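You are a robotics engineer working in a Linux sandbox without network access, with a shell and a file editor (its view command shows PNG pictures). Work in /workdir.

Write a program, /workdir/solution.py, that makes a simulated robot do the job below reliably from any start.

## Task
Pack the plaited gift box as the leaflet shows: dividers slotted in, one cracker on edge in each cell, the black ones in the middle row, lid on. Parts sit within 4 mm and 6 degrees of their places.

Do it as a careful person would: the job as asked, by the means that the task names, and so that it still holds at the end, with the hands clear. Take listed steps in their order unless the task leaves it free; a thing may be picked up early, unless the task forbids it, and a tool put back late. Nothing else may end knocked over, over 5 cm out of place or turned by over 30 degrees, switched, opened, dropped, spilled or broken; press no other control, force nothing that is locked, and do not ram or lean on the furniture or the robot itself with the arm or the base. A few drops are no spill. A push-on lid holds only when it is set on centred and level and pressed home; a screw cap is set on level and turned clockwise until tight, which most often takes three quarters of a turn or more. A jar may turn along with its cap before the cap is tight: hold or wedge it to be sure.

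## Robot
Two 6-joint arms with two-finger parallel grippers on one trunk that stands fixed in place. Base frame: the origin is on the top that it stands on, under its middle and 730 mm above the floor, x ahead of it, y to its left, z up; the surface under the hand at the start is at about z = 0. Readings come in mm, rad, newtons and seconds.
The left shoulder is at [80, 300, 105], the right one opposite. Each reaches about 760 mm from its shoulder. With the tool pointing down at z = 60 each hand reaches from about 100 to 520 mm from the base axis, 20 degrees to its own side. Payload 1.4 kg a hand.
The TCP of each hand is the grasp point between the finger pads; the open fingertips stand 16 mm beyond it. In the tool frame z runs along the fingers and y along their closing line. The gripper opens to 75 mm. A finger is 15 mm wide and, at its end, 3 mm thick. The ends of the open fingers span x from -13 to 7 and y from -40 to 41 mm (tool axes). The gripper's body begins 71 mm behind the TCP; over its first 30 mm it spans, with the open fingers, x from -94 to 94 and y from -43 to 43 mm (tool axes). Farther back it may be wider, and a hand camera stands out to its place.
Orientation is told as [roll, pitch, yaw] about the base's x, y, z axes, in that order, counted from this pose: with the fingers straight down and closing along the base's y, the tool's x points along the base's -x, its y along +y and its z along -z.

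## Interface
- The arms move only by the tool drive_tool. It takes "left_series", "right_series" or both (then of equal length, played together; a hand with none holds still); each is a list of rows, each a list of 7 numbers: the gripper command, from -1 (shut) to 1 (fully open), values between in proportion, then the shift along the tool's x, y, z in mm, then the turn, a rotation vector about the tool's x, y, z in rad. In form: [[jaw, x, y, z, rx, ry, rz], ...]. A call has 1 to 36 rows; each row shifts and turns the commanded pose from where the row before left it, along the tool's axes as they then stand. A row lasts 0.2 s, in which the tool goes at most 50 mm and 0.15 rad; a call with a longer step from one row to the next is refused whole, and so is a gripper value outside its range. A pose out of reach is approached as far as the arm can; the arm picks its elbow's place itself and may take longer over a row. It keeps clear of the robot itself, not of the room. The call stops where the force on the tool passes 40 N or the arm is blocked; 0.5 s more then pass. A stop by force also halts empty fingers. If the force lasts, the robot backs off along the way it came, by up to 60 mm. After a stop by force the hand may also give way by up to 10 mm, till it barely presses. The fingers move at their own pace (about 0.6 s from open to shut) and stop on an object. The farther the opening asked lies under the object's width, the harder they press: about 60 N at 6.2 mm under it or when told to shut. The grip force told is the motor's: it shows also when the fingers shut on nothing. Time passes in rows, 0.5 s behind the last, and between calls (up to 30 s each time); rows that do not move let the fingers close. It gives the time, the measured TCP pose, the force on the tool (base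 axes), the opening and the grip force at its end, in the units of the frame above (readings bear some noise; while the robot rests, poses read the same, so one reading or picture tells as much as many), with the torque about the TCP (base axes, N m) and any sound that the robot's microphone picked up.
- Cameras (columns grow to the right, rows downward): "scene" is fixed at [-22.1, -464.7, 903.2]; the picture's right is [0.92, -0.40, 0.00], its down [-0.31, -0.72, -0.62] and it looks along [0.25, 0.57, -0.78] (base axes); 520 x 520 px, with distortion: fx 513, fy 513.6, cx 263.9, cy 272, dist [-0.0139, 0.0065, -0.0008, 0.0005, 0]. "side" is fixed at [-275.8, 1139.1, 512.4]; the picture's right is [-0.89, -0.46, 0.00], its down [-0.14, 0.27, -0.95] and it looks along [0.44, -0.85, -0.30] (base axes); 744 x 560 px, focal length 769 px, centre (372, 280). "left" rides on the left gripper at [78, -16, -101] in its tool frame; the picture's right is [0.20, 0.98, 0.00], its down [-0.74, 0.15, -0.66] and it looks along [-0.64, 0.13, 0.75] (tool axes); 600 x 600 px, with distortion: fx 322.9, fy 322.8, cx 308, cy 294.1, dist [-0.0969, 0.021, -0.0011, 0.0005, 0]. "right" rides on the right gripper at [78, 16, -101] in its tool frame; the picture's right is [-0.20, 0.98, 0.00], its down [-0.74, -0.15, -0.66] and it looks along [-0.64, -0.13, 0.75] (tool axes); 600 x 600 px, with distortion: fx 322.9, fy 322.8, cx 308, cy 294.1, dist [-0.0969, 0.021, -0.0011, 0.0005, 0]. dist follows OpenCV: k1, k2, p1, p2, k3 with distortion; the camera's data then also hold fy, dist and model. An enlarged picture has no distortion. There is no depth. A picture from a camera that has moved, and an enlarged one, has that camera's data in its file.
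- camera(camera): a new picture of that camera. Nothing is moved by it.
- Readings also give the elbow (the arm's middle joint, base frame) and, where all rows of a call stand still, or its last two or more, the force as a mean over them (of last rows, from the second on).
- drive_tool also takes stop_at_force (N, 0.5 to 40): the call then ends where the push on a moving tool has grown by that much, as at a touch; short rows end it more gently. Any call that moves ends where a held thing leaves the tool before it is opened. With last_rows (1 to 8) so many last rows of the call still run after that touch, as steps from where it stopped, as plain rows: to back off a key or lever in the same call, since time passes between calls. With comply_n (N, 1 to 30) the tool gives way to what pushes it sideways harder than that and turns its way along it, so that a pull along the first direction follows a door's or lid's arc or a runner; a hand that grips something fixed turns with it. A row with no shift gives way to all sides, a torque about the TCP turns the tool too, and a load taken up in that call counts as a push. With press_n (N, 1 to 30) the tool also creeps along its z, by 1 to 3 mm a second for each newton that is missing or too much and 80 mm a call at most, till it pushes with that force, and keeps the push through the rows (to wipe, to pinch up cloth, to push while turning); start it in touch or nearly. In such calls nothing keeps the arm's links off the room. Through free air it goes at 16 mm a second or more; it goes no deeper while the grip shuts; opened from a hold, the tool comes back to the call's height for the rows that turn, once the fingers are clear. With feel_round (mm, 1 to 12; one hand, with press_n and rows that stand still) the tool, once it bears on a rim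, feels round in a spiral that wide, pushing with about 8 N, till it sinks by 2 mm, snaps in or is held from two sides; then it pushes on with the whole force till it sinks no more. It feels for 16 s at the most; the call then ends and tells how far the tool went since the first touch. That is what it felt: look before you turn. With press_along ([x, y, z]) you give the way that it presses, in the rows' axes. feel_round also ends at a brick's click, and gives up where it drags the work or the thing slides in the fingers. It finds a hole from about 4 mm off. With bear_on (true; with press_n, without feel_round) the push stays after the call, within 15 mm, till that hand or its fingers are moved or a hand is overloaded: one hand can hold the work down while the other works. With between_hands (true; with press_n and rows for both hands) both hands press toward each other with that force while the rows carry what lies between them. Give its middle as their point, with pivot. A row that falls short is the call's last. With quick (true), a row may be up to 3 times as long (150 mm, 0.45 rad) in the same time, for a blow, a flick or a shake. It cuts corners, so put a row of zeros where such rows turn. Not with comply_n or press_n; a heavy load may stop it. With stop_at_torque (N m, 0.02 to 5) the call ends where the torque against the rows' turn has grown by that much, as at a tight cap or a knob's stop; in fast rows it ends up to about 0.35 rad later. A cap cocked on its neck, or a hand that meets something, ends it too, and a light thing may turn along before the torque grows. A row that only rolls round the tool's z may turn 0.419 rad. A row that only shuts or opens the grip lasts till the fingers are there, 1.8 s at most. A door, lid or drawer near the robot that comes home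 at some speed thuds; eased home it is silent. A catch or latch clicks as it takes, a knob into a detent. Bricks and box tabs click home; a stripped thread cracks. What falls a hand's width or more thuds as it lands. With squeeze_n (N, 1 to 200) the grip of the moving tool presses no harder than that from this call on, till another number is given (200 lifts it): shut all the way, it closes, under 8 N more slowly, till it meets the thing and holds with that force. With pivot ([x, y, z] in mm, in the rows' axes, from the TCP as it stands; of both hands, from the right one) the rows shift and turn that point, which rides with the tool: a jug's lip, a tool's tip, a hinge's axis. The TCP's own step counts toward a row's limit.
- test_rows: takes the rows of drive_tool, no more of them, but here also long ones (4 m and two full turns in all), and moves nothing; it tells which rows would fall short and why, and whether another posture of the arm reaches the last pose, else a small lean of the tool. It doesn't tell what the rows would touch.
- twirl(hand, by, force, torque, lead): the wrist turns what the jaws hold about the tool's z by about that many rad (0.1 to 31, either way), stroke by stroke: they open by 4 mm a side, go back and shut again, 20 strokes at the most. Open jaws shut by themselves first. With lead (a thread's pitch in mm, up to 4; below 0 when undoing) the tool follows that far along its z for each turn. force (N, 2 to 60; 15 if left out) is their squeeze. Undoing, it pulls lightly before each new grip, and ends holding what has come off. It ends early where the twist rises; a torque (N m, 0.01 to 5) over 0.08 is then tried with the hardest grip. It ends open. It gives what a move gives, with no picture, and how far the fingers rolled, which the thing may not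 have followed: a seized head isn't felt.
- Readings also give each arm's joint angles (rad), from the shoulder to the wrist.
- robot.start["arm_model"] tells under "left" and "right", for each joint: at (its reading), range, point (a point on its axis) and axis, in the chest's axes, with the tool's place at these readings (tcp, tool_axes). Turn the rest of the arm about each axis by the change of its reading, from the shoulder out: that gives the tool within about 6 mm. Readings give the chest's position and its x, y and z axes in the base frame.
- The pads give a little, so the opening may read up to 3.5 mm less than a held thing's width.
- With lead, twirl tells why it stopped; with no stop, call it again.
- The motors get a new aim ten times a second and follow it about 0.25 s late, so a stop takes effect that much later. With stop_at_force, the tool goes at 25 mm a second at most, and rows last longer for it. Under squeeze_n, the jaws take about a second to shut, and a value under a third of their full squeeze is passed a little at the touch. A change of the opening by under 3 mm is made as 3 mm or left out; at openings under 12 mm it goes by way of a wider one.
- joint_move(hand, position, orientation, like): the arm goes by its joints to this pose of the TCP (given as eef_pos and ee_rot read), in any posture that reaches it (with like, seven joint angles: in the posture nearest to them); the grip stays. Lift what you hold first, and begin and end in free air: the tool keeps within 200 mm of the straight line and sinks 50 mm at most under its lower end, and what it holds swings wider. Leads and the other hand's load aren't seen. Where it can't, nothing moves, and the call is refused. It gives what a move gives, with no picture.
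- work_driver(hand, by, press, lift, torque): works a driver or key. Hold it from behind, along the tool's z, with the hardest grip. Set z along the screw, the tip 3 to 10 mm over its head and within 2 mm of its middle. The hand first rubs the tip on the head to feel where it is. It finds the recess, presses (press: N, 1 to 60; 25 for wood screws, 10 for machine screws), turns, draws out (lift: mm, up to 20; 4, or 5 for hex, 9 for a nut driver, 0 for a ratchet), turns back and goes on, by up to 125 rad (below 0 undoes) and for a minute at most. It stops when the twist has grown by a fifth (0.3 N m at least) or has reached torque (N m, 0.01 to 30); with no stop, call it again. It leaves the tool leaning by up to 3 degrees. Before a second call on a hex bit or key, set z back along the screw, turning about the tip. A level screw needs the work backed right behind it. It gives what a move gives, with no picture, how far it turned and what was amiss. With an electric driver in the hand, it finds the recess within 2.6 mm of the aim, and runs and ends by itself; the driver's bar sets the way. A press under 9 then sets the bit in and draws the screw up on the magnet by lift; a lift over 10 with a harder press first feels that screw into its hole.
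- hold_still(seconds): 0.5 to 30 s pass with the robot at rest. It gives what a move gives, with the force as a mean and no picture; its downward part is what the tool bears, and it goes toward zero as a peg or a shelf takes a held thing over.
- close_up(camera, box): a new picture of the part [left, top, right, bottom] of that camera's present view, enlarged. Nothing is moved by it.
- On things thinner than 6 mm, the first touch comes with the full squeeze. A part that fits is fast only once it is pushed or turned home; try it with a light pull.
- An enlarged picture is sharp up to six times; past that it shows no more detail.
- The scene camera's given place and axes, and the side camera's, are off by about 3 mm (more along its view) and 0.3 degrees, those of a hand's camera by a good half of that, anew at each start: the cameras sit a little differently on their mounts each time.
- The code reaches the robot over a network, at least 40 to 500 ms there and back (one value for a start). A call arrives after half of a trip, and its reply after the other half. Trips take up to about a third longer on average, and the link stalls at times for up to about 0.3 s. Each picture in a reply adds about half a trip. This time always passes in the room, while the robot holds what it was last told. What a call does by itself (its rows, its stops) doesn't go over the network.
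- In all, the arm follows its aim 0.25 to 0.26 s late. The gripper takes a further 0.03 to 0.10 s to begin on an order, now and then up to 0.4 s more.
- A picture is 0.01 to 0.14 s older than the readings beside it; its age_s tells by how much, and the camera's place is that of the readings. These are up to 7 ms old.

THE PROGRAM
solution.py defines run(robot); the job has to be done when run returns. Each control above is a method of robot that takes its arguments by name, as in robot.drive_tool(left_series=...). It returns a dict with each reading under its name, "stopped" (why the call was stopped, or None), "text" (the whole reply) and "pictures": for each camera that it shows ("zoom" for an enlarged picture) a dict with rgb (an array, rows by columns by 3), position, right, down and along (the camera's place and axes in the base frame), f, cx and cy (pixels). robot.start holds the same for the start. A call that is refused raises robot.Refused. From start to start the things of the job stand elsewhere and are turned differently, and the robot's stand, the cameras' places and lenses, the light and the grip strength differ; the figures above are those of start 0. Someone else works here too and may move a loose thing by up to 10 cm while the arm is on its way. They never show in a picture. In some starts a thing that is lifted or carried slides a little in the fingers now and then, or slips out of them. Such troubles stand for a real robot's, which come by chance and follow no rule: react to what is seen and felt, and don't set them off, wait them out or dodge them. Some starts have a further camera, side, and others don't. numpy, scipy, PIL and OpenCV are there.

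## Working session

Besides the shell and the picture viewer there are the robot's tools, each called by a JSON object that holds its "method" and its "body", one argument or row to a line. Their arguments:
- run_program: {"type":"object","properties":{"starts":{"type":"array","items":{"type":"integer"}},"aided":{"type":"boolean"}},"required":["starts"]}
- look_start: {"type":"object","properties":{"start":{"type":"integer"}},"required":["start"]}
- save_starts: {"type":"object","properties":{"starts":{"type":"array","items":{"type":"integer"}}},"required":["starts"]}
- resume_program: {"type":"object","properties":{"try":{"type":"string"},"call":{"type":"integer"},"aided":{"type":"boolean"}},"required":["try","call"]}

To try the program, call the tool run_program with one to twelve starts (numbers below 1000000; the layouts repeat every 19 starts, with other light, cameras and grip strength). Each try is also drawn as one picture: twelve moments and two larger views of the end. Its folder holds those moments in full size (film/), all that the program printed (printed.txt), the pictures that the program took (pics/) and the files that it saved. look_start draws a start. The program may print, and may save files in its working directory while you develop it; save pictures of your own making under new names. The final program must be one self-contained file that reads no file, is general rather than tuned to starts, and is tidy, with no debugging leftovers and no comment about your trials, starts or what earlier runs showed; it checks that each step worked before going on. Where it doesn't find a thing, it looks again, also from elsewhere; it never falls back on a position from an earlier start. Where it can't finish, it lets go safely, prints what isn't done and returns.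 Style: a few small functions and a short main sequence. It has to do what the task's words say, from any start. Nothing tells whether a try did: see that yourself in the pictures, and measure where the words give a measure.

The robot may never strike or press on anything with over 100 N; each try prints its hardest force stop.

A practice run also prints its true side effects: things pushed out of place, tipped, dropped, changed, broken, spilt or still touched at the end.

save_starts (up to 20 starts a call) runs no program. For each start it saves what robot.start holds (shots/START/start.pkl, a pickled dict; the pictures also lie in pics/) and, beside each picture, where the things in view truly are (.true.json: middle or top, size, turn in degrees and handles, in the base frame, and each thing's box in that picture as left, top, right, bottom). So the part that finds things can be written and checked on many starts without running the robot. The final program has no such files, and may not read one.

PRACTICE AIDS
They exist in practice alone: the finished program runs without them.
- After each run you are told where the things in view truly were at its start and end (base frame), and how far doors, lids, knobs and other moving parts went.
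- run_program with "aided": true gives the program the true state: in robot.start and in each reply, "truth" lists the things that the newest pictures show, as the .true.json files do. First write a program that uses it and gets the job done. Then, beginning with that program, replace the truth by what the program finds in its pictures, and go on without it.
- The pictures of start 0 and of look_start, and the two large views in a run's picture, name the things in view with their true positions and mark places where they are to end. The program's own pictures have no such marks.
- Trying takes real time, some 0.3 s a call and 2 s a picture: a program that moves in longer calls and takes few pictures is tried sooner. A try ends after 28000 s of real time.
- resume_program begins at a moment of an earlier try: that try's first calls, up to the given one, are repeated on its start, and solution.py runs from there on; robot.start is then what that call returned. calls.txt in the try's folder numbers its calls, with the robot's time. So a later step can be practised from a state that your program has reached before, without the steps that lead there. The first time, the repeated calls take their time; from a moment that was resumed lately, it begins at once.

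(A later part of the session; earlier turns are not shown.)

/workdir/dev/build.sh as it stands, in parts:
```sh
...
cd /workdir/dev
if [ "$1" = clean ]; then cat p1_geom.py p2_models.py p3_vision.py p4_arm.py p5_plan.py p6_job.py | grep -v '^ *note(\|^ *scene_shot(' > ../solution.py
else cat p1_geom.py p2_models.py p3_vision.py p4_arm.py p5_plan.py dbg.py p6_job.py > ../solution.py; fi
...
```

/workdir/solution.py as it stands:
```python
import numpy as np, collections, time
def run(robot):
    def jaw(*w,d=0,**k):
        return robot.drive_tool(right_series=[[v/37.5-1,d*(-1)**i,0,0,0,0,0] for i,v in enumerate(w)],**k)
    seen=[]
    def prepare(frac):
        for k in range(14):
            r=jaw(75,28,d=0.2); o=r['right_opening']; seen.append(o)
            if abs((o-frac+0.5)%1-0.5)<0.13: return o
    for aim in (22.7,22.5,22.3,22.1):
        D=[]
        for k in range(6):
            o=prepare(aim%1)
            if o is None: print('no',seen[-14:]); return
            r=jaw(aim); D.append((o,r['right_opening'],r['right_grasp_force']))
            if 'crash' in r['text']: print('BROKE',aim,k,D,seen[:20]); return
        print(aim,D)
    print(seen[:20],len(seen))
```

{"method": "resume_program", "body": {
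  "try": "030_start110",
  "call": 193
}}

```text
start 110: the program ran to its end; ended at 352 s after 14 calls; force stops 0; side effects: none; picture: runs/034_start110/film.png
truly, at the start (base frame, mm): plaited lid middle [456.0, -377.0, 36.0], turned 81.0 degrees; long cream divider middle [450.0, -138.0, 27.0], turned -92.0 degrees; long cream divider middle [488.0, -139.0, 27.0], turned -92.0 degrees; short brown divider middle [412.0, -137.0, 27.0], turned -92.0 degrees; black fried cracker middle [239.0, -180.0, 38.0], turned -63.0 degrees; yellow fried cracker middle [289.0, -154.0, 38.0], turned -63.0 degrees; pink fried cracker middle [339.0, -128.0, 38.0], turned -63.0 degrees; pink fried cracker middle [138.0, -570.0, 38.0], turned -119.0 degrees; black fried cracker middle [188.0, -597.0, 38.0], turned -119.0 degrees; yellow fried cracker middle [237.0, -624.0, 38.0], turned -119.0 degrees; blue gear bridge middle [405.0, 311.0, 19.0], turned -90.0 degrees; spinner base middle [295.0, 311.0, 77.0], turned -90.0 degrees; green axle cap middle [480.0, 240.0, 9.0], turned -90.0 degrees; plaited gift box middle [290.0, -380.0, 32.0], turned -90.0 degrees; small yellow gear middle [485.0, 170.0, 12.0], turned -90.0 degrees; slotted block middle [450.0, -138.0, 9.0], turned -92.0 degrees
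truly, at the end (base frame, mm): plaited lid middle [456.0, -377.0, 36.0], turned 81.0 degrees; long cream divider middle [308.0, -381.0, 32.0], turned 90.0 degrees; long cream divider middle [273.0, -381.0, 32.0], turned 90.0 degrees; short brown divider middle [290.0, -380.0, 32.0], turned -180.0 degrees; black fried cracker middle [239.0, -180.0, 38.0], turned -63.0 degrees; yellow fried cracker middle [289.0, -154.0, 38.0], turned -63.0 degrees; pink fried cracker middle [339.0, -128.0, 38.0], turned -63.0 degrees; pink fried cracker middle [138.0, -570.0, 38.0], turned -119.0 degrees; black fried cracker middle [188.0, -597.0, 38.0], turned -119.0 degrees; yellow fried cracker middle [237.0, -624.0, 38.0], turned -119.0 degrees; cooling stand middle [289.0, -154.0, 17.0], turned -63.0 degrees; orange crank wheel middle [308.0, -5.0, 23.0], turned -90.0 degrees; brass bush middle [235.0, 20.0, 5.0], turned -90.0 degrees; plaited gift box middle [291.0, -380.0, 32.0], turned -90.0 degrees; slotted block middle [449.0, -138.0, 9.0], turned -92.0 degrees; red rubber pad middle [245.0, 95.0, 5.0], turned -90.0 degrees
no [28.2, 27.9, 27.5, 28.2, 27.5, 27.9, 27.5, 27.9, 27.9, 27.5, 27.9, 27.5, 27.9, 28.2]
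```

```bash
cd /workdir; sed -i 's/for aim in (22.7,22.5,22.3,22.1):/for aim in (22.5,22.2,21.9,21.5):/; s/<0.13/<0.16/; s/range(14)/range(30)/' solution.py
```

```text
(no output)
```

{"method": "resume_program", "body": {
  "try": "030_start110",
  "call": 193
}}

```text
start 110: the program ran to its end; ended at 365 s after 20 calls; force stops 0; side effects: gf black0 broken; picture: runs/035_start110/film.png
truly, at the start (base frame, mm): plaited lid middle [456.0, -377.0, 36.0], turned 81.0 degrees; long cream divider middle [450.0, -138.0, 27.0], turned -92.0 degrees; long cream divider middle [488.0, -139.0, 27.0], turned -92.0 degrees; short brown divider middle [412.0, -137.0, 27.0], turned -92.0 degrees; black fried cracker middle [239.0, -180.0, 38.0], turned -63.0 degrees; yellow fried cracker middle [289.0, -154.0, 38.0], turned -63.0 degrees; pink fried cracker middle [339.0, -128.0, 38.0], turned -63.0 degrees; pink fried cracker middle [138.0, -570.0, 38.0], turned -119.0 degrees; black fried cracker middle [188.0, -597.0, 38.0], turned -119.0 degrees; yellow fried cracker middle [237.0, -624.0, 38.0], turned -119.0 degrees; blue gear bridge middle [405.0, 311.0, 19.0], turned -90.0 degrees; spinner base middle [295.0, 311.0, 77.0], turned -90.0 degrees; green axle cap middle [480.0, 240.0, 9.0], turned -90.0 degrees; plaited gift box middle [290.0, -380.0, 32.0], turned -90.0 degrees; small yellow gear middle [485.0, 170.0, 12.0], turned -90.0 degrees; slotted block middle [450.0, -138.0, 9.0], turned -92.0 degrees
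truly, at the end (base frame, mm): plaited lid middle [456.0, -377.0, 36.0], turned 81.0 degrees; long cream divider middle [308.0, -381.0, 32.0], turned 90.0 degrees; long cream divider middle [273.0, -381.0, 32.0], turned 90.0 degrees; short brown divider middle [290.0, -380.0, 32.0], turned -180.0 degrees; black fried cracker middle [-8000.0, -1300.0, -60730.0], turned -63.0 degrees; yellow fried cracker middle [289.0, -154.0, 39.0], turned -62.0 degrees; pink fried cracker middle [339.0, -129.0, 39.0], turned -62.0 degrees; pink fried cracker middle [138.0, -570.0, 38.0], turned -119.0 degrees; black fried cracker middle [188.0, -597.0, 38.0], turned -119.0 degrees; yellow fried cracker middle [237.0, -624.0, 38.0], turned -119.0 degrees; cooling stand middle [289.0, -154.0, 17.0], turned -62.0 degrees; orange crank wheel middle [308.0, -5.0, 23.0], turned -90.0 degrees; brass bush middle [235.0, 20.0, 5.0], turned -90.0 degrees; plaited gift box middle [291.0, -380.0, 32.0], turned -90.0 degrees; slotted block middle [449.0, -138.0, 9.0], turned -92.0 degrees; red rubber pad middle [245.0, 95.0, 5.0], turned -90.0 degrees
BROKE 22.5 4 [(27.5, 23.0, 2.2), (27.5, 23.0, 1.7), (28.4, 23.0, 3.2), (28.4, 23.0, 3.2), (27.5, 22.3, 0.1)] [28.2, 27.9, 27.5, 28.1, 27.5, 28.4, 27.9, 28.4, 27.9, 28.1, 28.2, 28.2, 28.1, 28.1, 27.5]
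```

```bash
cd /workdir; grep '^== ' runs/030_start110/log.txt | tail -3 | head -1;  grep '^== ' runs/030_start111/log.txt | tail -1; cat > dev/x_pinch.py <<'E'
import numpy as np, collections, time
from scipy.spatial.transform import Rotation as R
SIDE='right'
def run(robot):
    rng=np.random.default_rng(SEED); cur=np.zeros(6)
    def go(w,to=None):
        d=np.zeros(6) if to is None else to-cur
        cur[:]+=d
        return robot.drive_tool(**{SIDE+'_series':[[w/37.5-1,*map(float,d)]]})
    for name,off,n in CASES:
        D=[]
        for k in range(n):
            go(31); to=np.array(off,float)+rng.normal(size=6)*(1.2,0.6,1.2,.008,.008,.008)
            go(31,to); r=go(22.15); D.append(round(r[SIDE+'_grasp_force']))
            if 'crash' in r['text']: print('BROKE',name,k,D[-5:],to.round(3)); return
        print(name,sorted(collections.Counter(D).items()))
E
(cat dev/x_pinch.py; echo "SEED=0; CASES=[('base',(0,0,0,0,0,0),200)]") > solution.py
```

```text
== black right [ 0.2  0.  -1. ] [ 247.2 -179.3   38.5]
== pink left [ 0.2  0.  -1. ] [276.9 176.6  38.5]
```

{"method": "resume_program", "body": {
  "try": "030_start110",
  "call": 193
}}

```text
start 110: the program ran to its end; ended at 328 s after 3 calls; force stops 0; side effects: gf black0 broken; picture: runs/036_start110/film.png
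truly, at the start (base frame, mm): plaited lid middle [456.0, -377.0, 36.0], turned 81.0 degrees; long cream divider middle [450.0, -138.0, 27.0], turned -92.0 degrees; long cream divider middle [488.0, -139.0, 27.0], turned -92.0 degrees; short brown divider middle [412.0, -137.0, 27.0], turned -92.0 degrees; black fried cracker middle [239.0, -180.0, 38.0], turned -63.0 degrees; yellow fried cracker middle [289.0, -154.0, 38.0], turned -63.0 degrees; pink fried cracker middle [339.0, -128.0, 38.0], turned -63.0 degrees; pink fried cracker middle [138.0, -570.0, 38.0], turned -119.0 degrees; black fried cracker middle [188.0, -597.0, 38.0], turned -119.0 degrees; yellow fried cracker middle [237.0, -624.0, 38.0], turned -119.0 degrees; blue gear bridge middle [405.0, 311.0, 19.0], turned -90.0 degrees; spinner base middle [295.0, 311.0, 77.0], turned -90.0 degrees; green axle cap middle [480.0, 240.0, 9.0], turned -90.0 degrees; plaited gift box middle [290.0, -380.0, 32.0], turned -90.0 degrees; small yellow gear middle [485.0, 170.0, 12.0], turned -90.0 degrees; slotted block middle [450.0, -138.0, 9.0], turned -92.0 degrees
truly, at the end (base frame, mm): plaited lid middle [456.0, -377.0, 36.0], turned 81.0 degrees; long cream divider middle [308.0, -381.0, 32.0], turned 90.0 degrees; long cream divider middle [273.0, -381.0, 32.0], turned 90.0 degrees; short brown divider middle [290.0, -380.0, 32.0], turned -180.0 degrees; black fried cracker middle [-8000.0, -1300.0, -60730.0], turned -63.0 degrees; yellow fried cracker middle [288.0, -153.0, 38.0], turned -64.0 degrees; pink fried cracker middle [339.0, -128.0, 39.0], turned -64.0 degrees; pink fried cracker middle [138.0, -570.0, 38.0], turned -119.0 degrees; black fried cracker middle [188.0, -597.0, 38.0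], turned -119.0 degrees; yellow fried cracker middle [237.0, -624.0, 38.0], turned -119.0 degrees; cooling stand middle [289.0, -152.0, 17.0], turned -65.0 degrees; orange crank wheel middle [308.0, -5.0, 23.0], turned -90.0 degrees; brass bush middle [235.0, 20.0, 5.0], turned -90.0 degrees; plaited gift box middle [291.0, -380.0, 32.0], turned -90.0 degrees; slotted block middle [449.0, -138.0, 9.0], turned -92.0 degrees; red rubber pad middle [245.0, 95.0, 5.0], turned -90.0 degrees
BROKE base 0 [0] [ 0.151 -0.079  0.769  0.001 -0.004  0.003]
```

```bash
cd /workdir; (cat dev/x_pinch.py; echo "SEED=1; CASES=[('deep',(0,0,9,0,0,0),40),('roll',(0,0,0,0.04,0,0),15),('roll-',(0,0,0,-0.04,0,0),15),('yaw',(0,0,0,0,0,0.04),15),('x+',(7,0,0,0,0,0),15),('x-',(-7,0,0,0,0,0),15),('high',(0,0,-6,0,0,0),15),('base',(0,0,0,0,0,0),100)]") > solution.py
```

```text
(no output)
```

{"method": "resume_program", "body": {
  "try": "030_start110",
  "call": 193
}}

```text
start 110: the program ran to its end; ended at 328 s after 3 calls; force stops 0; side effects: gf black0 broken; bit~0/1 is still touched; picture: runs/037_start110/film.png
truly, at the start (base frame, mm): plaited lid middle [456.0, -377.0, 36.0], turned 81.0 degrees; long cream divider middle [450.0, -138.0, 27.0], turned -92.0 degrees; long cream divider middle [488.0, -139.0, 27.0], turned -92.0 degrees; short brown divider middle [412.0, -137.0, 27.0], turned -92.0 degrees; black fried cracker middle [239.0, -180.0, 38.0], turned -63.0 degrees; yellow fried cracker middle [289.0, -154.0, 38.0], turned -63.0 degrees; pink fried cracker middle [339.0, -128.0, 38.0], turned -63.0 degrees; pink fried cracker middle [138.0, -570.0, 38.0], turned -119.0 degrees; black fried cracker middle [188.0, -597.0, 38.0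], turned -119.0 degrees; yellow fried cracker middle [237.0, -624.0, 38.0], turned -119.0 degrees; blue gear bridge middle [405.0, 311.0, 19.0], turned -90.0 degrees; spinner base middle [295.0, 311.0, 77.0], turned -90.0 degrees; green axle cap middle [480.0, 240.0, 9.0], turned -90.0 degrees; plaited gift box middle [290.0, -380.0, 32.0], turned -90.0 degrees; small yellow gear middle [485.0, 170.0, 12.0], turned -90.0 degrees; slotted block middle [450.0, -138.0, 9.0], turned -92.0 degrees
truly, at the end (base frame, mm): plaited lid middle [456.0, -377.0, 36.0], turned 81.0 degrees; long cream divider middle [308.0, -381.0, 32.0], turned 90.0 degrees; long cream divider middle [273.0, -381.0, 32.0], turned 90.0 degrees; short brown divider middle [290.0, -380.0, 32.0], turned -180.0 degrees; black fried cracker middle [-8000.0, -1300.0, -60730.0], turned -63.0 degrees; yellow fried cracker middle [289.0, -156.0, 38.0], turned -62.0 degrees; pink fried cracker middle [338.0, -129.0, 38.0], turned -62.0 degrees; pink fried cracker middle [138.0, -570.0, 38.0], turned -119.0 degrees; black fried cracker middle [188.0, -597.0, 38.0], turned -119.0 degrees; yellow fried cracker middle [237.0, -624.0, 38.0], turned -119.0 degrees; cooling stand middle [289.0, -156.0, 17.0], turned -62.0 degrees; orange crank wheel middle [308.0, -5.0, 23.0], turned -90.0 degrees; brass bush middle [235.0, 20.0, 5.0], turned -90.0 degrees; plaited gift box middle [291.0, -380.0, 32.0], turned -90.0 degrees; slotted block middle [449.0, -138.0, 9.0], turned -92.0 degrees; red rubber pad middle [245.0, 95.0, 5.0], turned -90.0 degrees
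BROKE deep 0 [0] [ 4.150e-01  4.930e-01  9.397e+00 -1.000e-02  7.000e-03  4.000e-03]
```

```bash
cd /workdir/runs; grep -l squeeze_n */solution.py | sed 's/_start.*//' | uniq | tr '\n' ' '; echo; for d in $(grep -l squeeze_n */solution.py | sed 's/\/solution.py//' | awk -F_ '!s[$1]++'); do echo "## $d $(wc -l < $d/solution.py)"; grep squeeze_n $d/solution.py | cut -c1-220 | head -3; [ $(wc -l < $d/solution.py) -lt 80 ] && head -c 1500 $d/printed.txt; done; grep -o 'op 2\.[0-9] [0-9.]*' 030_start110/log.txt | head -1;  grep -o 'op 2\.[0-9] [0-9.]*' 030_start111/log.txt | head -1
```

```text
006 007 008 009 010 011 012 013 014 015 016 017 
## 006_start0 497
        self.drive(np.zeros((1, 6)), squeeze_n=squeeze)
## 007_start1007 438
        self.drive(np.zeros((1, 6)), squeeze_n=squeeze)
## 008_start1019 473
        self.drive(np.zeros((1, 6)), squeeze_n=squeeze)
## 009_start0 808
        self.drive(np.zeros((1, 6)), squeeze_n=squeeze)
## 010_start0 846
        self.drive(np.zeros((1, 6)), squeeze_n=squeeze)
## 011_start6 21
            r0 = jaw(30 + (i % 2) * 13 + i * 0.37, squeeze_n=s)
            r = jaw(0, squeeze_n=s)
        r = jaw(0, squeeze_n=s)
1 [(18.0, 0.0, 1.6)] BROKE
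## 012_start6 13
        r0 = jaw(30, squeeze_n=200)
[(26, 29.6, 25.5, 0.1, 1.3), (25, 29.6, 24.6, 0.1, 0.8), (24.5, 29.6, 24.6, 0.0, 0.9), (24, 29.6, 23.5, 0.0, 0.8), (23.6, 29.6, 23.5, 0.1, 0.9), (23.3, 29.6, 23.5, 0.0, 1.0), (23, 29.6, 22.9, 1.7, 0.8), (22.7, 29.9, 22.9, 0.3, 5.5), (22.4, 29.9, 22.9, 4.6, 1.0), (22.1, 29.9, 22.6, 5.0, 1.0), (21.8, 29.6, 22.6, 5.9, 1.0), (21.5, 29.6, 21.5, 0.0, 1.2), (False, 'clock: 278.7')]
## 013_start6 19
            r0 = jaw(27, squeeze_n=200)
            r = jaw(w, squeeze_n=s)
left 27.6>27.8 27.4>27.8 27.2>26.7 27.0>26.7 26.8>26.7 26.6>26.7 26.4>26.7 26.2>25.8 26.0>25.8 25.8>25.8 25.6>25.8 25.4>25.8 25.2>24.6 25.0>24.6
right 27.6>27.5 27.4>27.5 27.2>27.5 27.0>26.7 26.8>26.7 26.6>26.7 26.4>26.7 26.2>26.7 26.0>25.5 25.8>25.5 25.6>25.5 25.4>25.5 25.2>25.5 25.0>24.6
23 s200:22.9/1.9 s5:23.2/0.7 s2:22.6/8.6 s200:22.9/1.6 s5:23.2/0.8 s2:23.2/0.2
22.7 s200:23.2/0.1 s5:23.2/0.2 s2:23.2/0.1 s200:23.2/0.0 s5:23.2/0.0 s2:22.6/7.5
22.4 s200:22.6/0.0 BROKE
## 014_start6 11
        r = jaw(0, squeeze_n=s)
s5:22.9/5.0(0.7) s3:22.9/4.5(0.7) s2:22.9/4.6(0.8) s1:22.9/5.1(0.8) s1:22.9/4.2(0.8) s2:22.9/4.7(0.8) s3:22.9/4.7(0.8) s4:22.9/4.6(0.7) s5:22.9/4.8(0.8) s6:22.9/4.4(0.8) s7:22.9/5.1(0.8) s8:15.7/0.0(0.8)
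## 015_start6 11
        r = jaw(0, squeeze_n=s)
s5:22.9/6.1(0.7) s3:22.9/5.6(0.8) s2:22.9/5.7(0.8) s1:22.9/5.7(1.4) s1:22.9/5.2(0.8) s2:22.9/5.4(0.8) s3:22.9/5.4(0.8) s4:22.9/5.6(0.8) s5:22.9/5.0(0.9) s6:22.9/5.0(0.8) s7:22.9/6.3(0.7) s8:22.9/5.5(0.8) s9:22.9/5.4(0.9) s10:22.9/5.3(0.7) s11:22.6/9.8(1.3) s12:22.6/10.2(0.8) s13:22.6/10.2(0.7) s14:22.6/10.1(0.8) s16:22.6/15.7(1.3) s18:22.6/15.4(0.8) s20:22.6/16.0(0.8) s25:13.0/0.0(0.7)
## 016_start6 25
            jaw(45, 'left', squeeze_n=200); r0 = jaw(30, 'left'); r = jaw(30 - d, 'left', squeeze_n=s)
                r0 = jaw(a, squeeze_n=200); r = jaw(w, squeeze_n=s)
            r0 = jaw(a, squeeze_n=200); r = jaw(0, squeeze_n=s)
## 017_start2 572
        self.drive(np.zeros((1, 6)), squeeze_n=squeeze)
op 2.0 57.0
op 2.2 54.8
```

```bash
cd /workdir; cat > solution.py <<'E'
import numpy as np
def run(robot):
    def jaw(*w,d=0,**k):
        return robot.drive_tool(right_series=[[v/37.5-1,d*(-1)**i,0,0,0,0,0] for i,v in enumerate(w)],**k)
    def prepare(frac):
        for k in range(30):
            o=jaw(75,28,d=0.2)['right_opening']
            if abs((o-frac+0.5)%1-0.5)<0.11: return o
    out=[]
    for aim,w,s,n in ((22.9,22,1,4),(22.9,22,3,4),(22.9,0,1,6),(23.15,22,1,4),(23.15,0,1,6),(22.9,0,5,6)):
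        out.append(f'\n{aim},{w},{s}:')
        for k in range(n):
            o=prepare(aim%1); r=jaw(aim); out.append('%s/%s'%(r['right_opening'],r['right_grasp_force']))
            if 'crash' in r['text']: print(*out,'BROKE pre'); return
            t=r['clock']; r=jaw(w,squeeze_n=s); out[-1]+='>%s/%s(%.1f)'%(r['right_opening'],r['right_grasp_force'],r['clock']-t)
            if 'crash' in r['text']: print(*out,'BROKE'); return
            jaw(30,squeeze_n=200)
    print(*out)
E
```

```text
(no output)
```

{"method": "resume_program", "body": {
  "try": "030_start110",
  "call": 193
}}

```text
start 110: the program ran to its end; ended at 402 s after 45 calls; force stops 0; side effects: gf black0 broken; picture: runs/038_start110/film.png
truly, at the start (base frame, mm): plaited lid middle [456.0, -377.0, 36.0], turned 81.0 degrees; long cream divider middle [450.0, -138.0, 27.0], turned -92.0 degrees; long cream divider middle [488.0, -139.0, 27.0], turned -92.0 degrees; short brown divider middle [412.0, -137.0, 27.0], turned -92.0 degrees; black fried cracker middle [239.0, -180.0, 38.0], turned -63.0 degrees; yellow fried cracker middle [289.0, -154.0, 38.0], turned -63.0 degrees; pink fried cracker middle [339.0, -128.0, 38.0], turned -63.0 degrees; pink fried cracker middle [138.0, -570.0, 38.0], turned -119.0 degrees; black fried cracker middle [188.0, -597.0, 38.0], turned -119.0 degrees; yellow fried cracker middle [237.0, -624.0, 38.0], turned -119.0 degrees; blue gear bridge middle [405.0, 311.0, 19.0], turned -90.0 degrees; spinner base middle [295.0, 311.0, 77.0], turned -90.0 degrees; green axle cap middle [480.0, 240.0, 9.0], turned -90.0 degrees; plaited gift box middle [290.0, -380.0, 32.0], turned -90.0 degrees; small yellow gear middle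 [485.0, 170.0, 12.0], turned -90.0 degrees; slotted block middle [450.0, -138.0, 9.0], turned -92.0 degrees
truly, at the end (base frame, mm): plaited lid middle [456.0, -377.0, 36.0], turned 81.0 degrees; long cream divider middle [308.0, -381.0, 32.0], turned 90.0 degrees; long cream divider middle [273.0, -381.0, 32.0], turned 90.0 degrees; short brown divider middle [290.0, -380.0, 32.0], turned -180.0 degrees; black fried cracker middle [-8000.0, -1300.0, -60730.0], turned -63.0 degrees; yellow fried cracker middle [289.0, -154.0, 39.0], turned -62.0 degrees; pink fried cracker middle [339.0, -128.0, 39.0], turned -62.0 degrees; pink fried cracker middle [138.0, -570.0, 38.0], turned -119.0 degrees; black fried cracker middle [188.0, -597.0, 38.0], turned -119.0 degrees; yellow fried cracker middle [237.0, -624.0, 38.0], turned -119.0 degrees; cooling stand middle [289.0, -154.0, 17.0], turned -62.0 degrees; orange crank wheel middle [308.0, -5.0, 23.0], turned -90.0 degrees; brass bush middle [235.0, 20.0, 5.0], turned -90.0 degrees; plaited gift box middle [291.0, -380.0, 32.0], turned -90.0 degrees; slotted block middle [449.0, -138.0, 9.0], turned -92.0 degrees; red rubber pad middle [245.0, 95.0, 5.0], turned -90.0 degrees

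22.9,22,1: 23.0/1.2>23.0/1.6(1.1) 23.0/1.2>23.0/0.9(1.1) 23.0/0.9>23.0/0.7(1.1) 23.0/1.3>23.0/1.6(1.1) 
22.9,22,3: 23.0/0.9>22.8/4.5(1.6) 23.0/1.4>22.8/5.8(1.6) 23.0/1.1>21.6/0.0(1.3) BROKE
```

```bash
cd /workdir; cat > solution.py <<'E'
import numpy as np, collections
def run(robot):
    rng=np.random.default_rng(0); seen=collections.defaultdict(list)
    def jaw(*w,d=0,**k):
        return robot.drive_tool(right_series=[[v/37.5-1,d*(-1)**i,0,0,0,0,0] for i,v in enumerate(w)],**k)
    for name,w,d in (('33',(33,28),.2),('36',(36,28),.2),('42',(42,28),.2),('42s',(42,28),.02),('75',(75,28),.02),('42z',(42,28),0)):
        print(name,[jaw(*w,d=d)['right_opening'] for _ in range(12)])
    def prepare(frac):
        for k in range(60):
            o=jaw(75,28,d=0.2)['right_opening']
            if abs((o-frac+0.5)%1-0.5)<0.09: return o
            jaw(rng.uniform(27,33))
    for aim,n in ((22.85,30),(22.7,30),(22.5,20),(22.35,10)):
        out=[]
        for k in range(n):
            o=prepare(aim%1)
            if o is None: break
            r=jaw(aim); out.append(r['right_grasp_force'])
            if 'crash' in r['text']: print(aim,o,out,'BROKE',r['right_opening']); return
        print(aim,len(out),np.percentile(out,[0,50,100]) if out else '')
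E
```

```text
(no output)
```

{"method": "resume_program", "body": {
  "try": "030_start110",
  "call": 193
}}

```text
start 110: the program ran to its end; ended at 1739 s after 838 calls; force stops 0; side effects: gf black0 broken; picture: runs/039_start110/film.png
truly, at the start (base frame, mm): plaited lid middle [456.0, -377.0, 36.0], turned 81.0 degrees; long cream divider middle [450.0, -138.0, 27.0], turned -92.0 degrees; long cream divider middle [488.0, -139.0, 27.0], turned -92.0 degrees; short brown divider middle [412.0, -137.0, 27.0], turned -92.0 degrees; black fried cracker middle [239.0, -180.0, 38.0], turned -63.0 degrees; yellow fried cracker middle [289.0, -154.0, 38.0], turned -63.0 degrees; pink fried cracker middle [339.0, -128.0, 38.0], turned -63.0 degrees; pink fried cracker middle [138.0, -570.0, 38.0], turned -119.0 degrees; black fried cracker middle [188.0, -597.0, 38.0], turned -119.0 degrees; yellow fried cracker middle [237.0, -624.0, 38.0], turned -119.0 degrees; blue gear bridge middle [405.0, 311.0, 19.0], turned -90.0 degrees; spinner base middle [295.0, 311.0, 77.0], turned -90.0 degrees; green axle cap middle [480.0, 240.0, 9.0], turned -90.0 degrees; plaited gift box middle [290.0, -380.0, 32.0], turned -90.0 degrees; small yellow gear middle [485.0, 170.0, 12.0], turned -90.0 degrees; slotted block middle [450.0, -138.0, 9.0], turned -92.0 degrees
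truly, at the end (base frame, mm): plaited lid middle [456.0, -377.0, 36.0], turned 81.0 degrees; long cream divider middle [308.0, -381.0, 32.0], turned 90.0 degrees; long cream divider middle [273.0, -381.0, 32.0], turned 90.0 degrees; short brown divider middle [290.0, -380.0, 32.0], turned -180.0 degrees; black fried cracker middle [-8000.0, -1300.0, -60730.0], turned -63.0 degrees; yellow fried cracker middle [283.0, -162.0, 38.0], turned -59.0 degrees; pink fried cracker middle [332.0, -133.0, 38.0], turned -59.0 degrees; pink fried cracker middle [138.0, -570.0, 38.0], turned -119.0 degrees; black fried cracker middle [188.0, -597.0, 38.0], turned -119.0 degrees; yellow fried cracker middle [237.0, -624.0, 38.0], turned -119.0 degrees; cooling stand middle [285.0, -162.0, 17.0], turned -59.0 degrees; orange crank wheel middle [308.0, -5.0, 23.0], turned -90.0 degrees; brass bush middle [235.0, 20.0, 5.0], turned -90.0 degrees; plaited gift box middle [291.0, -380.0, 32.0], turned -90.0 degrees; slotted block middle [449.0, -138.0, 9.0], turned -92.0 degrees; red rubber pad middle [245.0, 95.0, 5.0], turned -90.0 degrees
33 [28.1, 28.1, 27.9, 27.9, 27.9, 27.9, 27.9, 27.7, 27.7, 27.7, 27.5, 27.5]
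36 [27.5, 27.5, 27.5, 27.5, 27.5, 28.2, 28.2, 28.2, 28.2, 28.2, 27.5, 27.5]
42 [27.5, 27.5, 27.5, 27.5, 27.5, 27.5, 27.5, 28.1, 28.1, 28.1, 28.1, 28.1]
42s [28.1, 28.1, 28.1, 28.1, 28.1, 28.1, 28.1, 28.1, 28.1, 28.1, 28.1, 28.1]
75 [27.5, 28.1, 27.9, 27.9, 27.7, 27.5, 28.1, 27.5, 28.2, 28.1, 27.7, 27.9]
42z [27.9, 27.9, 27.9, 27.9, 27.9, 27.9, 27.9, 27.9, 27.9, 27.9, 27.9, 27.9]
22.85 30 [0.5 1.2 1.9]
22.7 7 [0.9 1.2 1.4]
22.5 27.5 [1.8, 1.8, 1.6, 0.0] BROKE 22.4
```

```bash
cd /workdir/dev; cat build.sh; wc -l p*.py dbg.py; cat p1_geom.py p2_models.py
```

```text
#!/bin/bash
cd /workdir/dev
if [ "$1" = clean ]; then cat p1_geom.py p2_models.py p3_vision.py p4_arm.py p5_plan.py p6_job.py | grep -v '^ *note(\|^ *scene_shot(' > ../solution.py
else cat p1_geom.py p2_models.py p3_vision.py p4_arm.py p5_plan.py dbg.py p6_job.py > ../solution.py; fi
python3 -m py_compile ../solution.py; wc -l ../solution.py
   73 p1_geom.py
  128 p2_models.py
  185 p3_vision.py
  196 p4_arm.py
   68 p5_plan.py
  210 p6_job.py
    3 patch1.py
   90 dbg.py
  953 total
"""Packs the plaited gift box: long dividers, short divider, black, yellow and pink crackers, lid.

Every thing has a small model of coloured convex parts. The scene camera finds the things; the hand
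camera fits the same models before each grip and while a part is lowered, because the arm's own
readings are too rough for the slots. Lengths are in mm, angles in rad, poses are 4 x 4 matrices.
"""
import collections
import itertools

import cv2
import numpy as np
from scipy.ndimage import gaussian_filter1d
from scipy.spatial import ConvexHull
from scipy.spatial.transform import Rotation

inv = np.linalg.inv
norm = np.linalg.norm


class Trouble(Exception):
    """A step did not work out."""


class Lost(Trouble):
    """The thing given as its argument is not where it was last seen."""


class Slipped(Trouble):
    """The part has left the fingers."""


# ---------------------------------------------------------------- poses

def frame(shift=(0, 0, 0), turn=(0, 0, 0)):
    pose = np.eye(4)
    pose[:3, :3] = cv2.Rodrigues(np.array(turn, float))[0]
    pose[:3, 3] = shift
    return pose


def upright(shift, yaw):
    return frame(shift, (0, 0, yaw))


def above(pose, height):
    return frame((0, 0, height)) @ pose


def turn_of(pose):
    return Rotation.from_matrix(pose[:3, :3]).as_rotvec()


def yaw_of(pose):
    return np.arctan2(pose[1, 0], pose[0, 0])


def levelled(pose, height=0.0):
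    return upright((*pose[:2, 3], height), yaw_of(pose))


def mapped(pose, points):
    return np.asarray(points, float) @ pose[:3, :3].T + pose[:3, 3]


def gap(pose, other, points):
    """How far these points of a thing at pose lie from those at the other pose, at most."""
    return norm(mapped(pose, points) - mapped(other, points), axis=1).max()


HALF_TURN = upright((0, 0, 0), np.pi)
DOWN = frame(turn=(0, np.pi, 0))


# ---------------------------------------------------------------- models of the things

# Colours are log(red / green), log(green / blue) and a quarter of log(green).
COLOUR = {name: np.array(value) for name, value in dict(
    table=(0.25, 0.22, 1.12), straw=(0.14, 0.42, 1.28), red=(0.85, 0.20, 1.02), cream=(0.05, 0.11, 1.30),
    brown=(0.42, 0.45, 1.18), oak=(0.30, 0.36, 1.13), black=(0.35, 0.03, 0.95), yellow=(0.15, 0.55, 1.30),
    pink=(0.50, 0.12, 1.25), grey=(0.02, 0.0, 1.03), dark=(0.25, 0.22, 0.9), shade=(0.30, 0.30, 0.85)).items()}


class Shape:
    """Convex parts with their colours, and points along their edges and round their red tiles."""

    def __init__(self, parts, tiles=()):
        self.corners = np.vstack([corners for corners, _ in parts])
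        self.parts, edges = [], []
        for corners, colour in parts:
            hull = ConvexHull(corners)
            planes = hull.equations.round(5) + 0.0
            self.parts.append((np.unique(planes, axis=0).astype(np.float32), COLOUR[colour]))
            edges += [(*corners[np.intersect1d(hull.simplices[i], hull.simplices[j])], np.zeros(3))
                      for i, row in enumerate(hull.neighbors) for j in row
                      if j > i and planes[i, :3] @ planes[j, :3] < 0.99]
        edges += [(tile[i - 1], tile[i], (tile[i - 2] - tile[i - 1]) / 2) for tile in tiles for i in range(4)]
        marks = []
        for a, b, inward in edges:
            count = max(3, int(norm(b - a) / 3))
            marks += [(a + (b - a) * (i + 0.5) / count, (b - a) / norm(b - a), inward) for i in range(count)]
        self.points, self.tangents, self.inward = np.array(marks).transpose(1, 0, 2)


class Thing:
    """A thing at its present pose. Its holder is what it stands in, or the thing itself."""

    def __init__(self, name, shape, pose):
        self.name, self.shape, self.pose, self.holder = name, shape, pose, self

    def corners(self):
        return mapped(self.pose, self.shape.corners)


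def cuboid(x, y, z):
    return np.array(list(itertools.product(x, y, z)), float)


def slab(a, b, z):
    return cuboid((-a, a), (-b, b), z)


def walls(a, b, thick, z):
    return [wall for s in (-1, 1) for wall in (cuboid((-a, a), (s * b, s * (b - thick)), z),
                                               cuboid((s * a, s * (a - thick)), (-b, b), z))]


def plate(outline, half=1.5):
    return np.array([(x, y, z) for x, z in outline for y in (-half, half)], float)


def painted(colour, solids):
    return [(solid, colour) for solid in solids]


def red_tiles(corner, across, up, columns, rows, phase=1):
    """The whole red tiles of a twill panel: the third strip from each side; on walls only the level ones."""
    spans = [(i, j, 2, 1) for j in (2, rows - 3) for i in range(columns - 1) if (i - j) % 4 == phase]
    if rows > 8:
        spans = [span for span in spans if 2 < span[0] < columns - 4]
        spans += [(i, j, 1, 2) for i in (2, columns - 3) for j in range(3, rows - 4) if (i - j + 1) % 4 == phase]
    steps = np.array([np.divide(across, columns), np.divide(up, rows)])
    return [corner + np.array([(i, j), (i + w, j), (i + w, j + h), (i, j + h)]) @ steps for i, j, w, h in spans]


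def wall_tiles(a, b, thick, z, columns, inside=False):
    """Red tiles on the outer or the inner faces of four walls."""
    x, y, up = (thick - a, thick - b, z[1] - z[0]) if inside else (a, b, z[1] - z[0])
    return [tile for s in (-1, 1) for tile in
            red_tiles((-a * s, -y * s, z[0]), (2 * a * s, 0, 0), (0, 0, up), columns[0], 8)
            + red_tiles((-x * s, (b - thick) * s, z[0]), (0, 2 * (thick - b) * s, 0), (0, 0, up), columns[1], 8)]


FLOOR, LEDGE, RIM, RADIUS = 9.5, 41.0, 58.0, 33.5
JIG = Shape(painted('oak', [slab(104.5, 76, (0, 6))] + [stop * (s, s, 1) for s in (-1, 1) for stop in (
    cuboid((-59, 59), (56, 75.5), (6, 18)), cuboid((84, 103), (-39.5, 39.5), (6, 18)))]))
BOX = Shape(painted('straw', walls(83, 55, 4, (6, RIM)) + walls(88, 60, 5, (LEDGE - 6, LEDGE)) + [slab(82, 54, (6, FLOOR))]),
            red_tiles((-83, -55, FLOOR), (166, 0, 0), (0, 110, 0), 28, 18, phase=3)
            + wall_tiles(83.25, 55.25, 4.25, (FLOOR, 57.3), (28, 17)) + wall_tiles(83, 55, 4, (FLOOR, 57.3), (28, 17), inside=True))
LID = Shape(painted('straw', [slab(87, 59, (0, 47)), slab(38.5, 8, (59, 71))]
                    + [cuboid((22 * s, 34 * s), (-6, 6), (47, 59)) for s in (-1, 1)]),
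            red_tiles((-87, -59, 47.25), (174, 0, 0), (0, 118, 0), 29, 20) + wall_tiles(87.25, 59.25, 3.25, (-0.5, 43.5), (29, 19)))
LONG = Shape(painted('cream', [plate([(2, 0), (75, 0), (78, 3), (78, 41), (75, 44), (5, 44), (2, 40)]) * (s, 1, 1)
                               for s in (-1, 1)] + [slab(2, 1.5, (0, 22))]))
SHORT = Shape(painted('brown', [plate([(-50, 22), (50, 22), (50, 41), (47, 44), (-47, 44), (-50, 41)]),
                                slab(15.5, 1.5, (0, 22))]
                      + [plate([(19.5, 0), (47, 0), (50, 3), (50, 22), (19.5, 22)]) * (s, 1, 1) for s in (-1, 1)]))
BLOCK = Shape(painted('oak', [cuboid((-50, 50), y, (0, 16.2)) * (1, s, 1) for y in ((2, 36), (40, 55)) for s in (-1, 1)])
              + painted('shade', [slab(49, 2, (0, 14)) + (0, y, 0) for y in (-38, 0, 38)]))
STAND = Shape(painted('straw', walls(39.8, 72, 3.9, (0, 34.3)) + [slab(39, 70, (0, 5))]
                      + [slab(39, 1.5, (0, 34.3)) + (0, y, 0) for y in (-42, -14, 14, 42)]))
CIRCLE = np.array([(np.cos(a), np.sin(a)) for a in np.arange(0.5, 12) * np.pi / 6])
CRACKER = {colour: Shape([(np.vstack([plate(33 * CIRCLE, 6), plate(29 * CIRCLE, 10.5)]), colour)]) for colour in ('black', 'yellow', 'pink')}
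DIVIDERS = ('long', 'short')

# What is sought on the table: how many of it, and the ways in which it may be filled.
SOUGHT = {
    'block': (1, [[('block', BLOCK, 0, 0), ('short', SHORT, -38, 5), ('long', LONG, 0, 5), ('long', LONG, 38, 5)]]),
    'stand': (2, [[('stand', STAND, 0, 0)] + [(colour, CRACKER[colour], y, 5 + RADIUS) for colour, y in zip(CRACKER, places)]
                  for places in ((-56, 0, 56), (0, 56, -56), (-56, 56, 0))]),
    'box': (1, [[('box', BOX, 0, 0), ('jig', JIG, 0, 0)]]),
    'lid': (1, [[('lid', LID, 0, 0)]])}

# The leaflet's steps: a part's name and its place in the box, whose y points away from the robot.
STEPS = ([('long', frame((0, y, FLOOR))) for y in (17.5, -17.5)] + [('short', upright((0, 0, FLOOR), np.pi / 2))]
         + [(colour, frame((x, y, FLOOR + RADIUS))) for colour, y in (('black', 0), ('yellow', 35), ('pink', -35))
            for x in (-40.25, 40.25)] + [('lid', frame((0, 0, LEDGE)))])

# How a part is handled: where the fingertips go (x, z), their least and greatest tilt, its width, the opening beyond
# its width to let go, and the height over its place at which it begins to enter.
Handling = collections.namedtuple('Handling', 'tips tilts width slack entry')
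HANDLING = {'long': Handling((-8, 27), (-0.1, 0.5), 3, 10, 49), 'short': Handling((0, 33), (-0.1, 0.35), 3, 10, 48),
            'lid': Handling((0, 55), (-0.1, 0.6), 16, 14, RIM - LEDGE),
            **dict.fromkeys(CRACKER, Handling((0, 16), (-0.35, 0.6), 23, 4, 44))}

# The lid goes on with one corner first: its height, how far it stands out at that corner, and its share of the slant.
LID_WAY = [(height, 1.5, 1) for height in (52, 45, 39, 34, 29, 25, 22)] + [
    (20.5, 0.3, 1), (19, -0.5, 1), (15, -0.5, 1), (11, -0.3, 0.6), (8, 0, 0.2), (5, 0, 0)]
# Where a part is tried again, along and across its place, when it does not go in.
OFFSETS = [(0, 0), (0, 0), (2, 0), (-2, 0), (1, 1.5), (-1, -1.5), (-1, 1.5), (1, -1.5), (3.5, 0), (-3.5, 0)]
```

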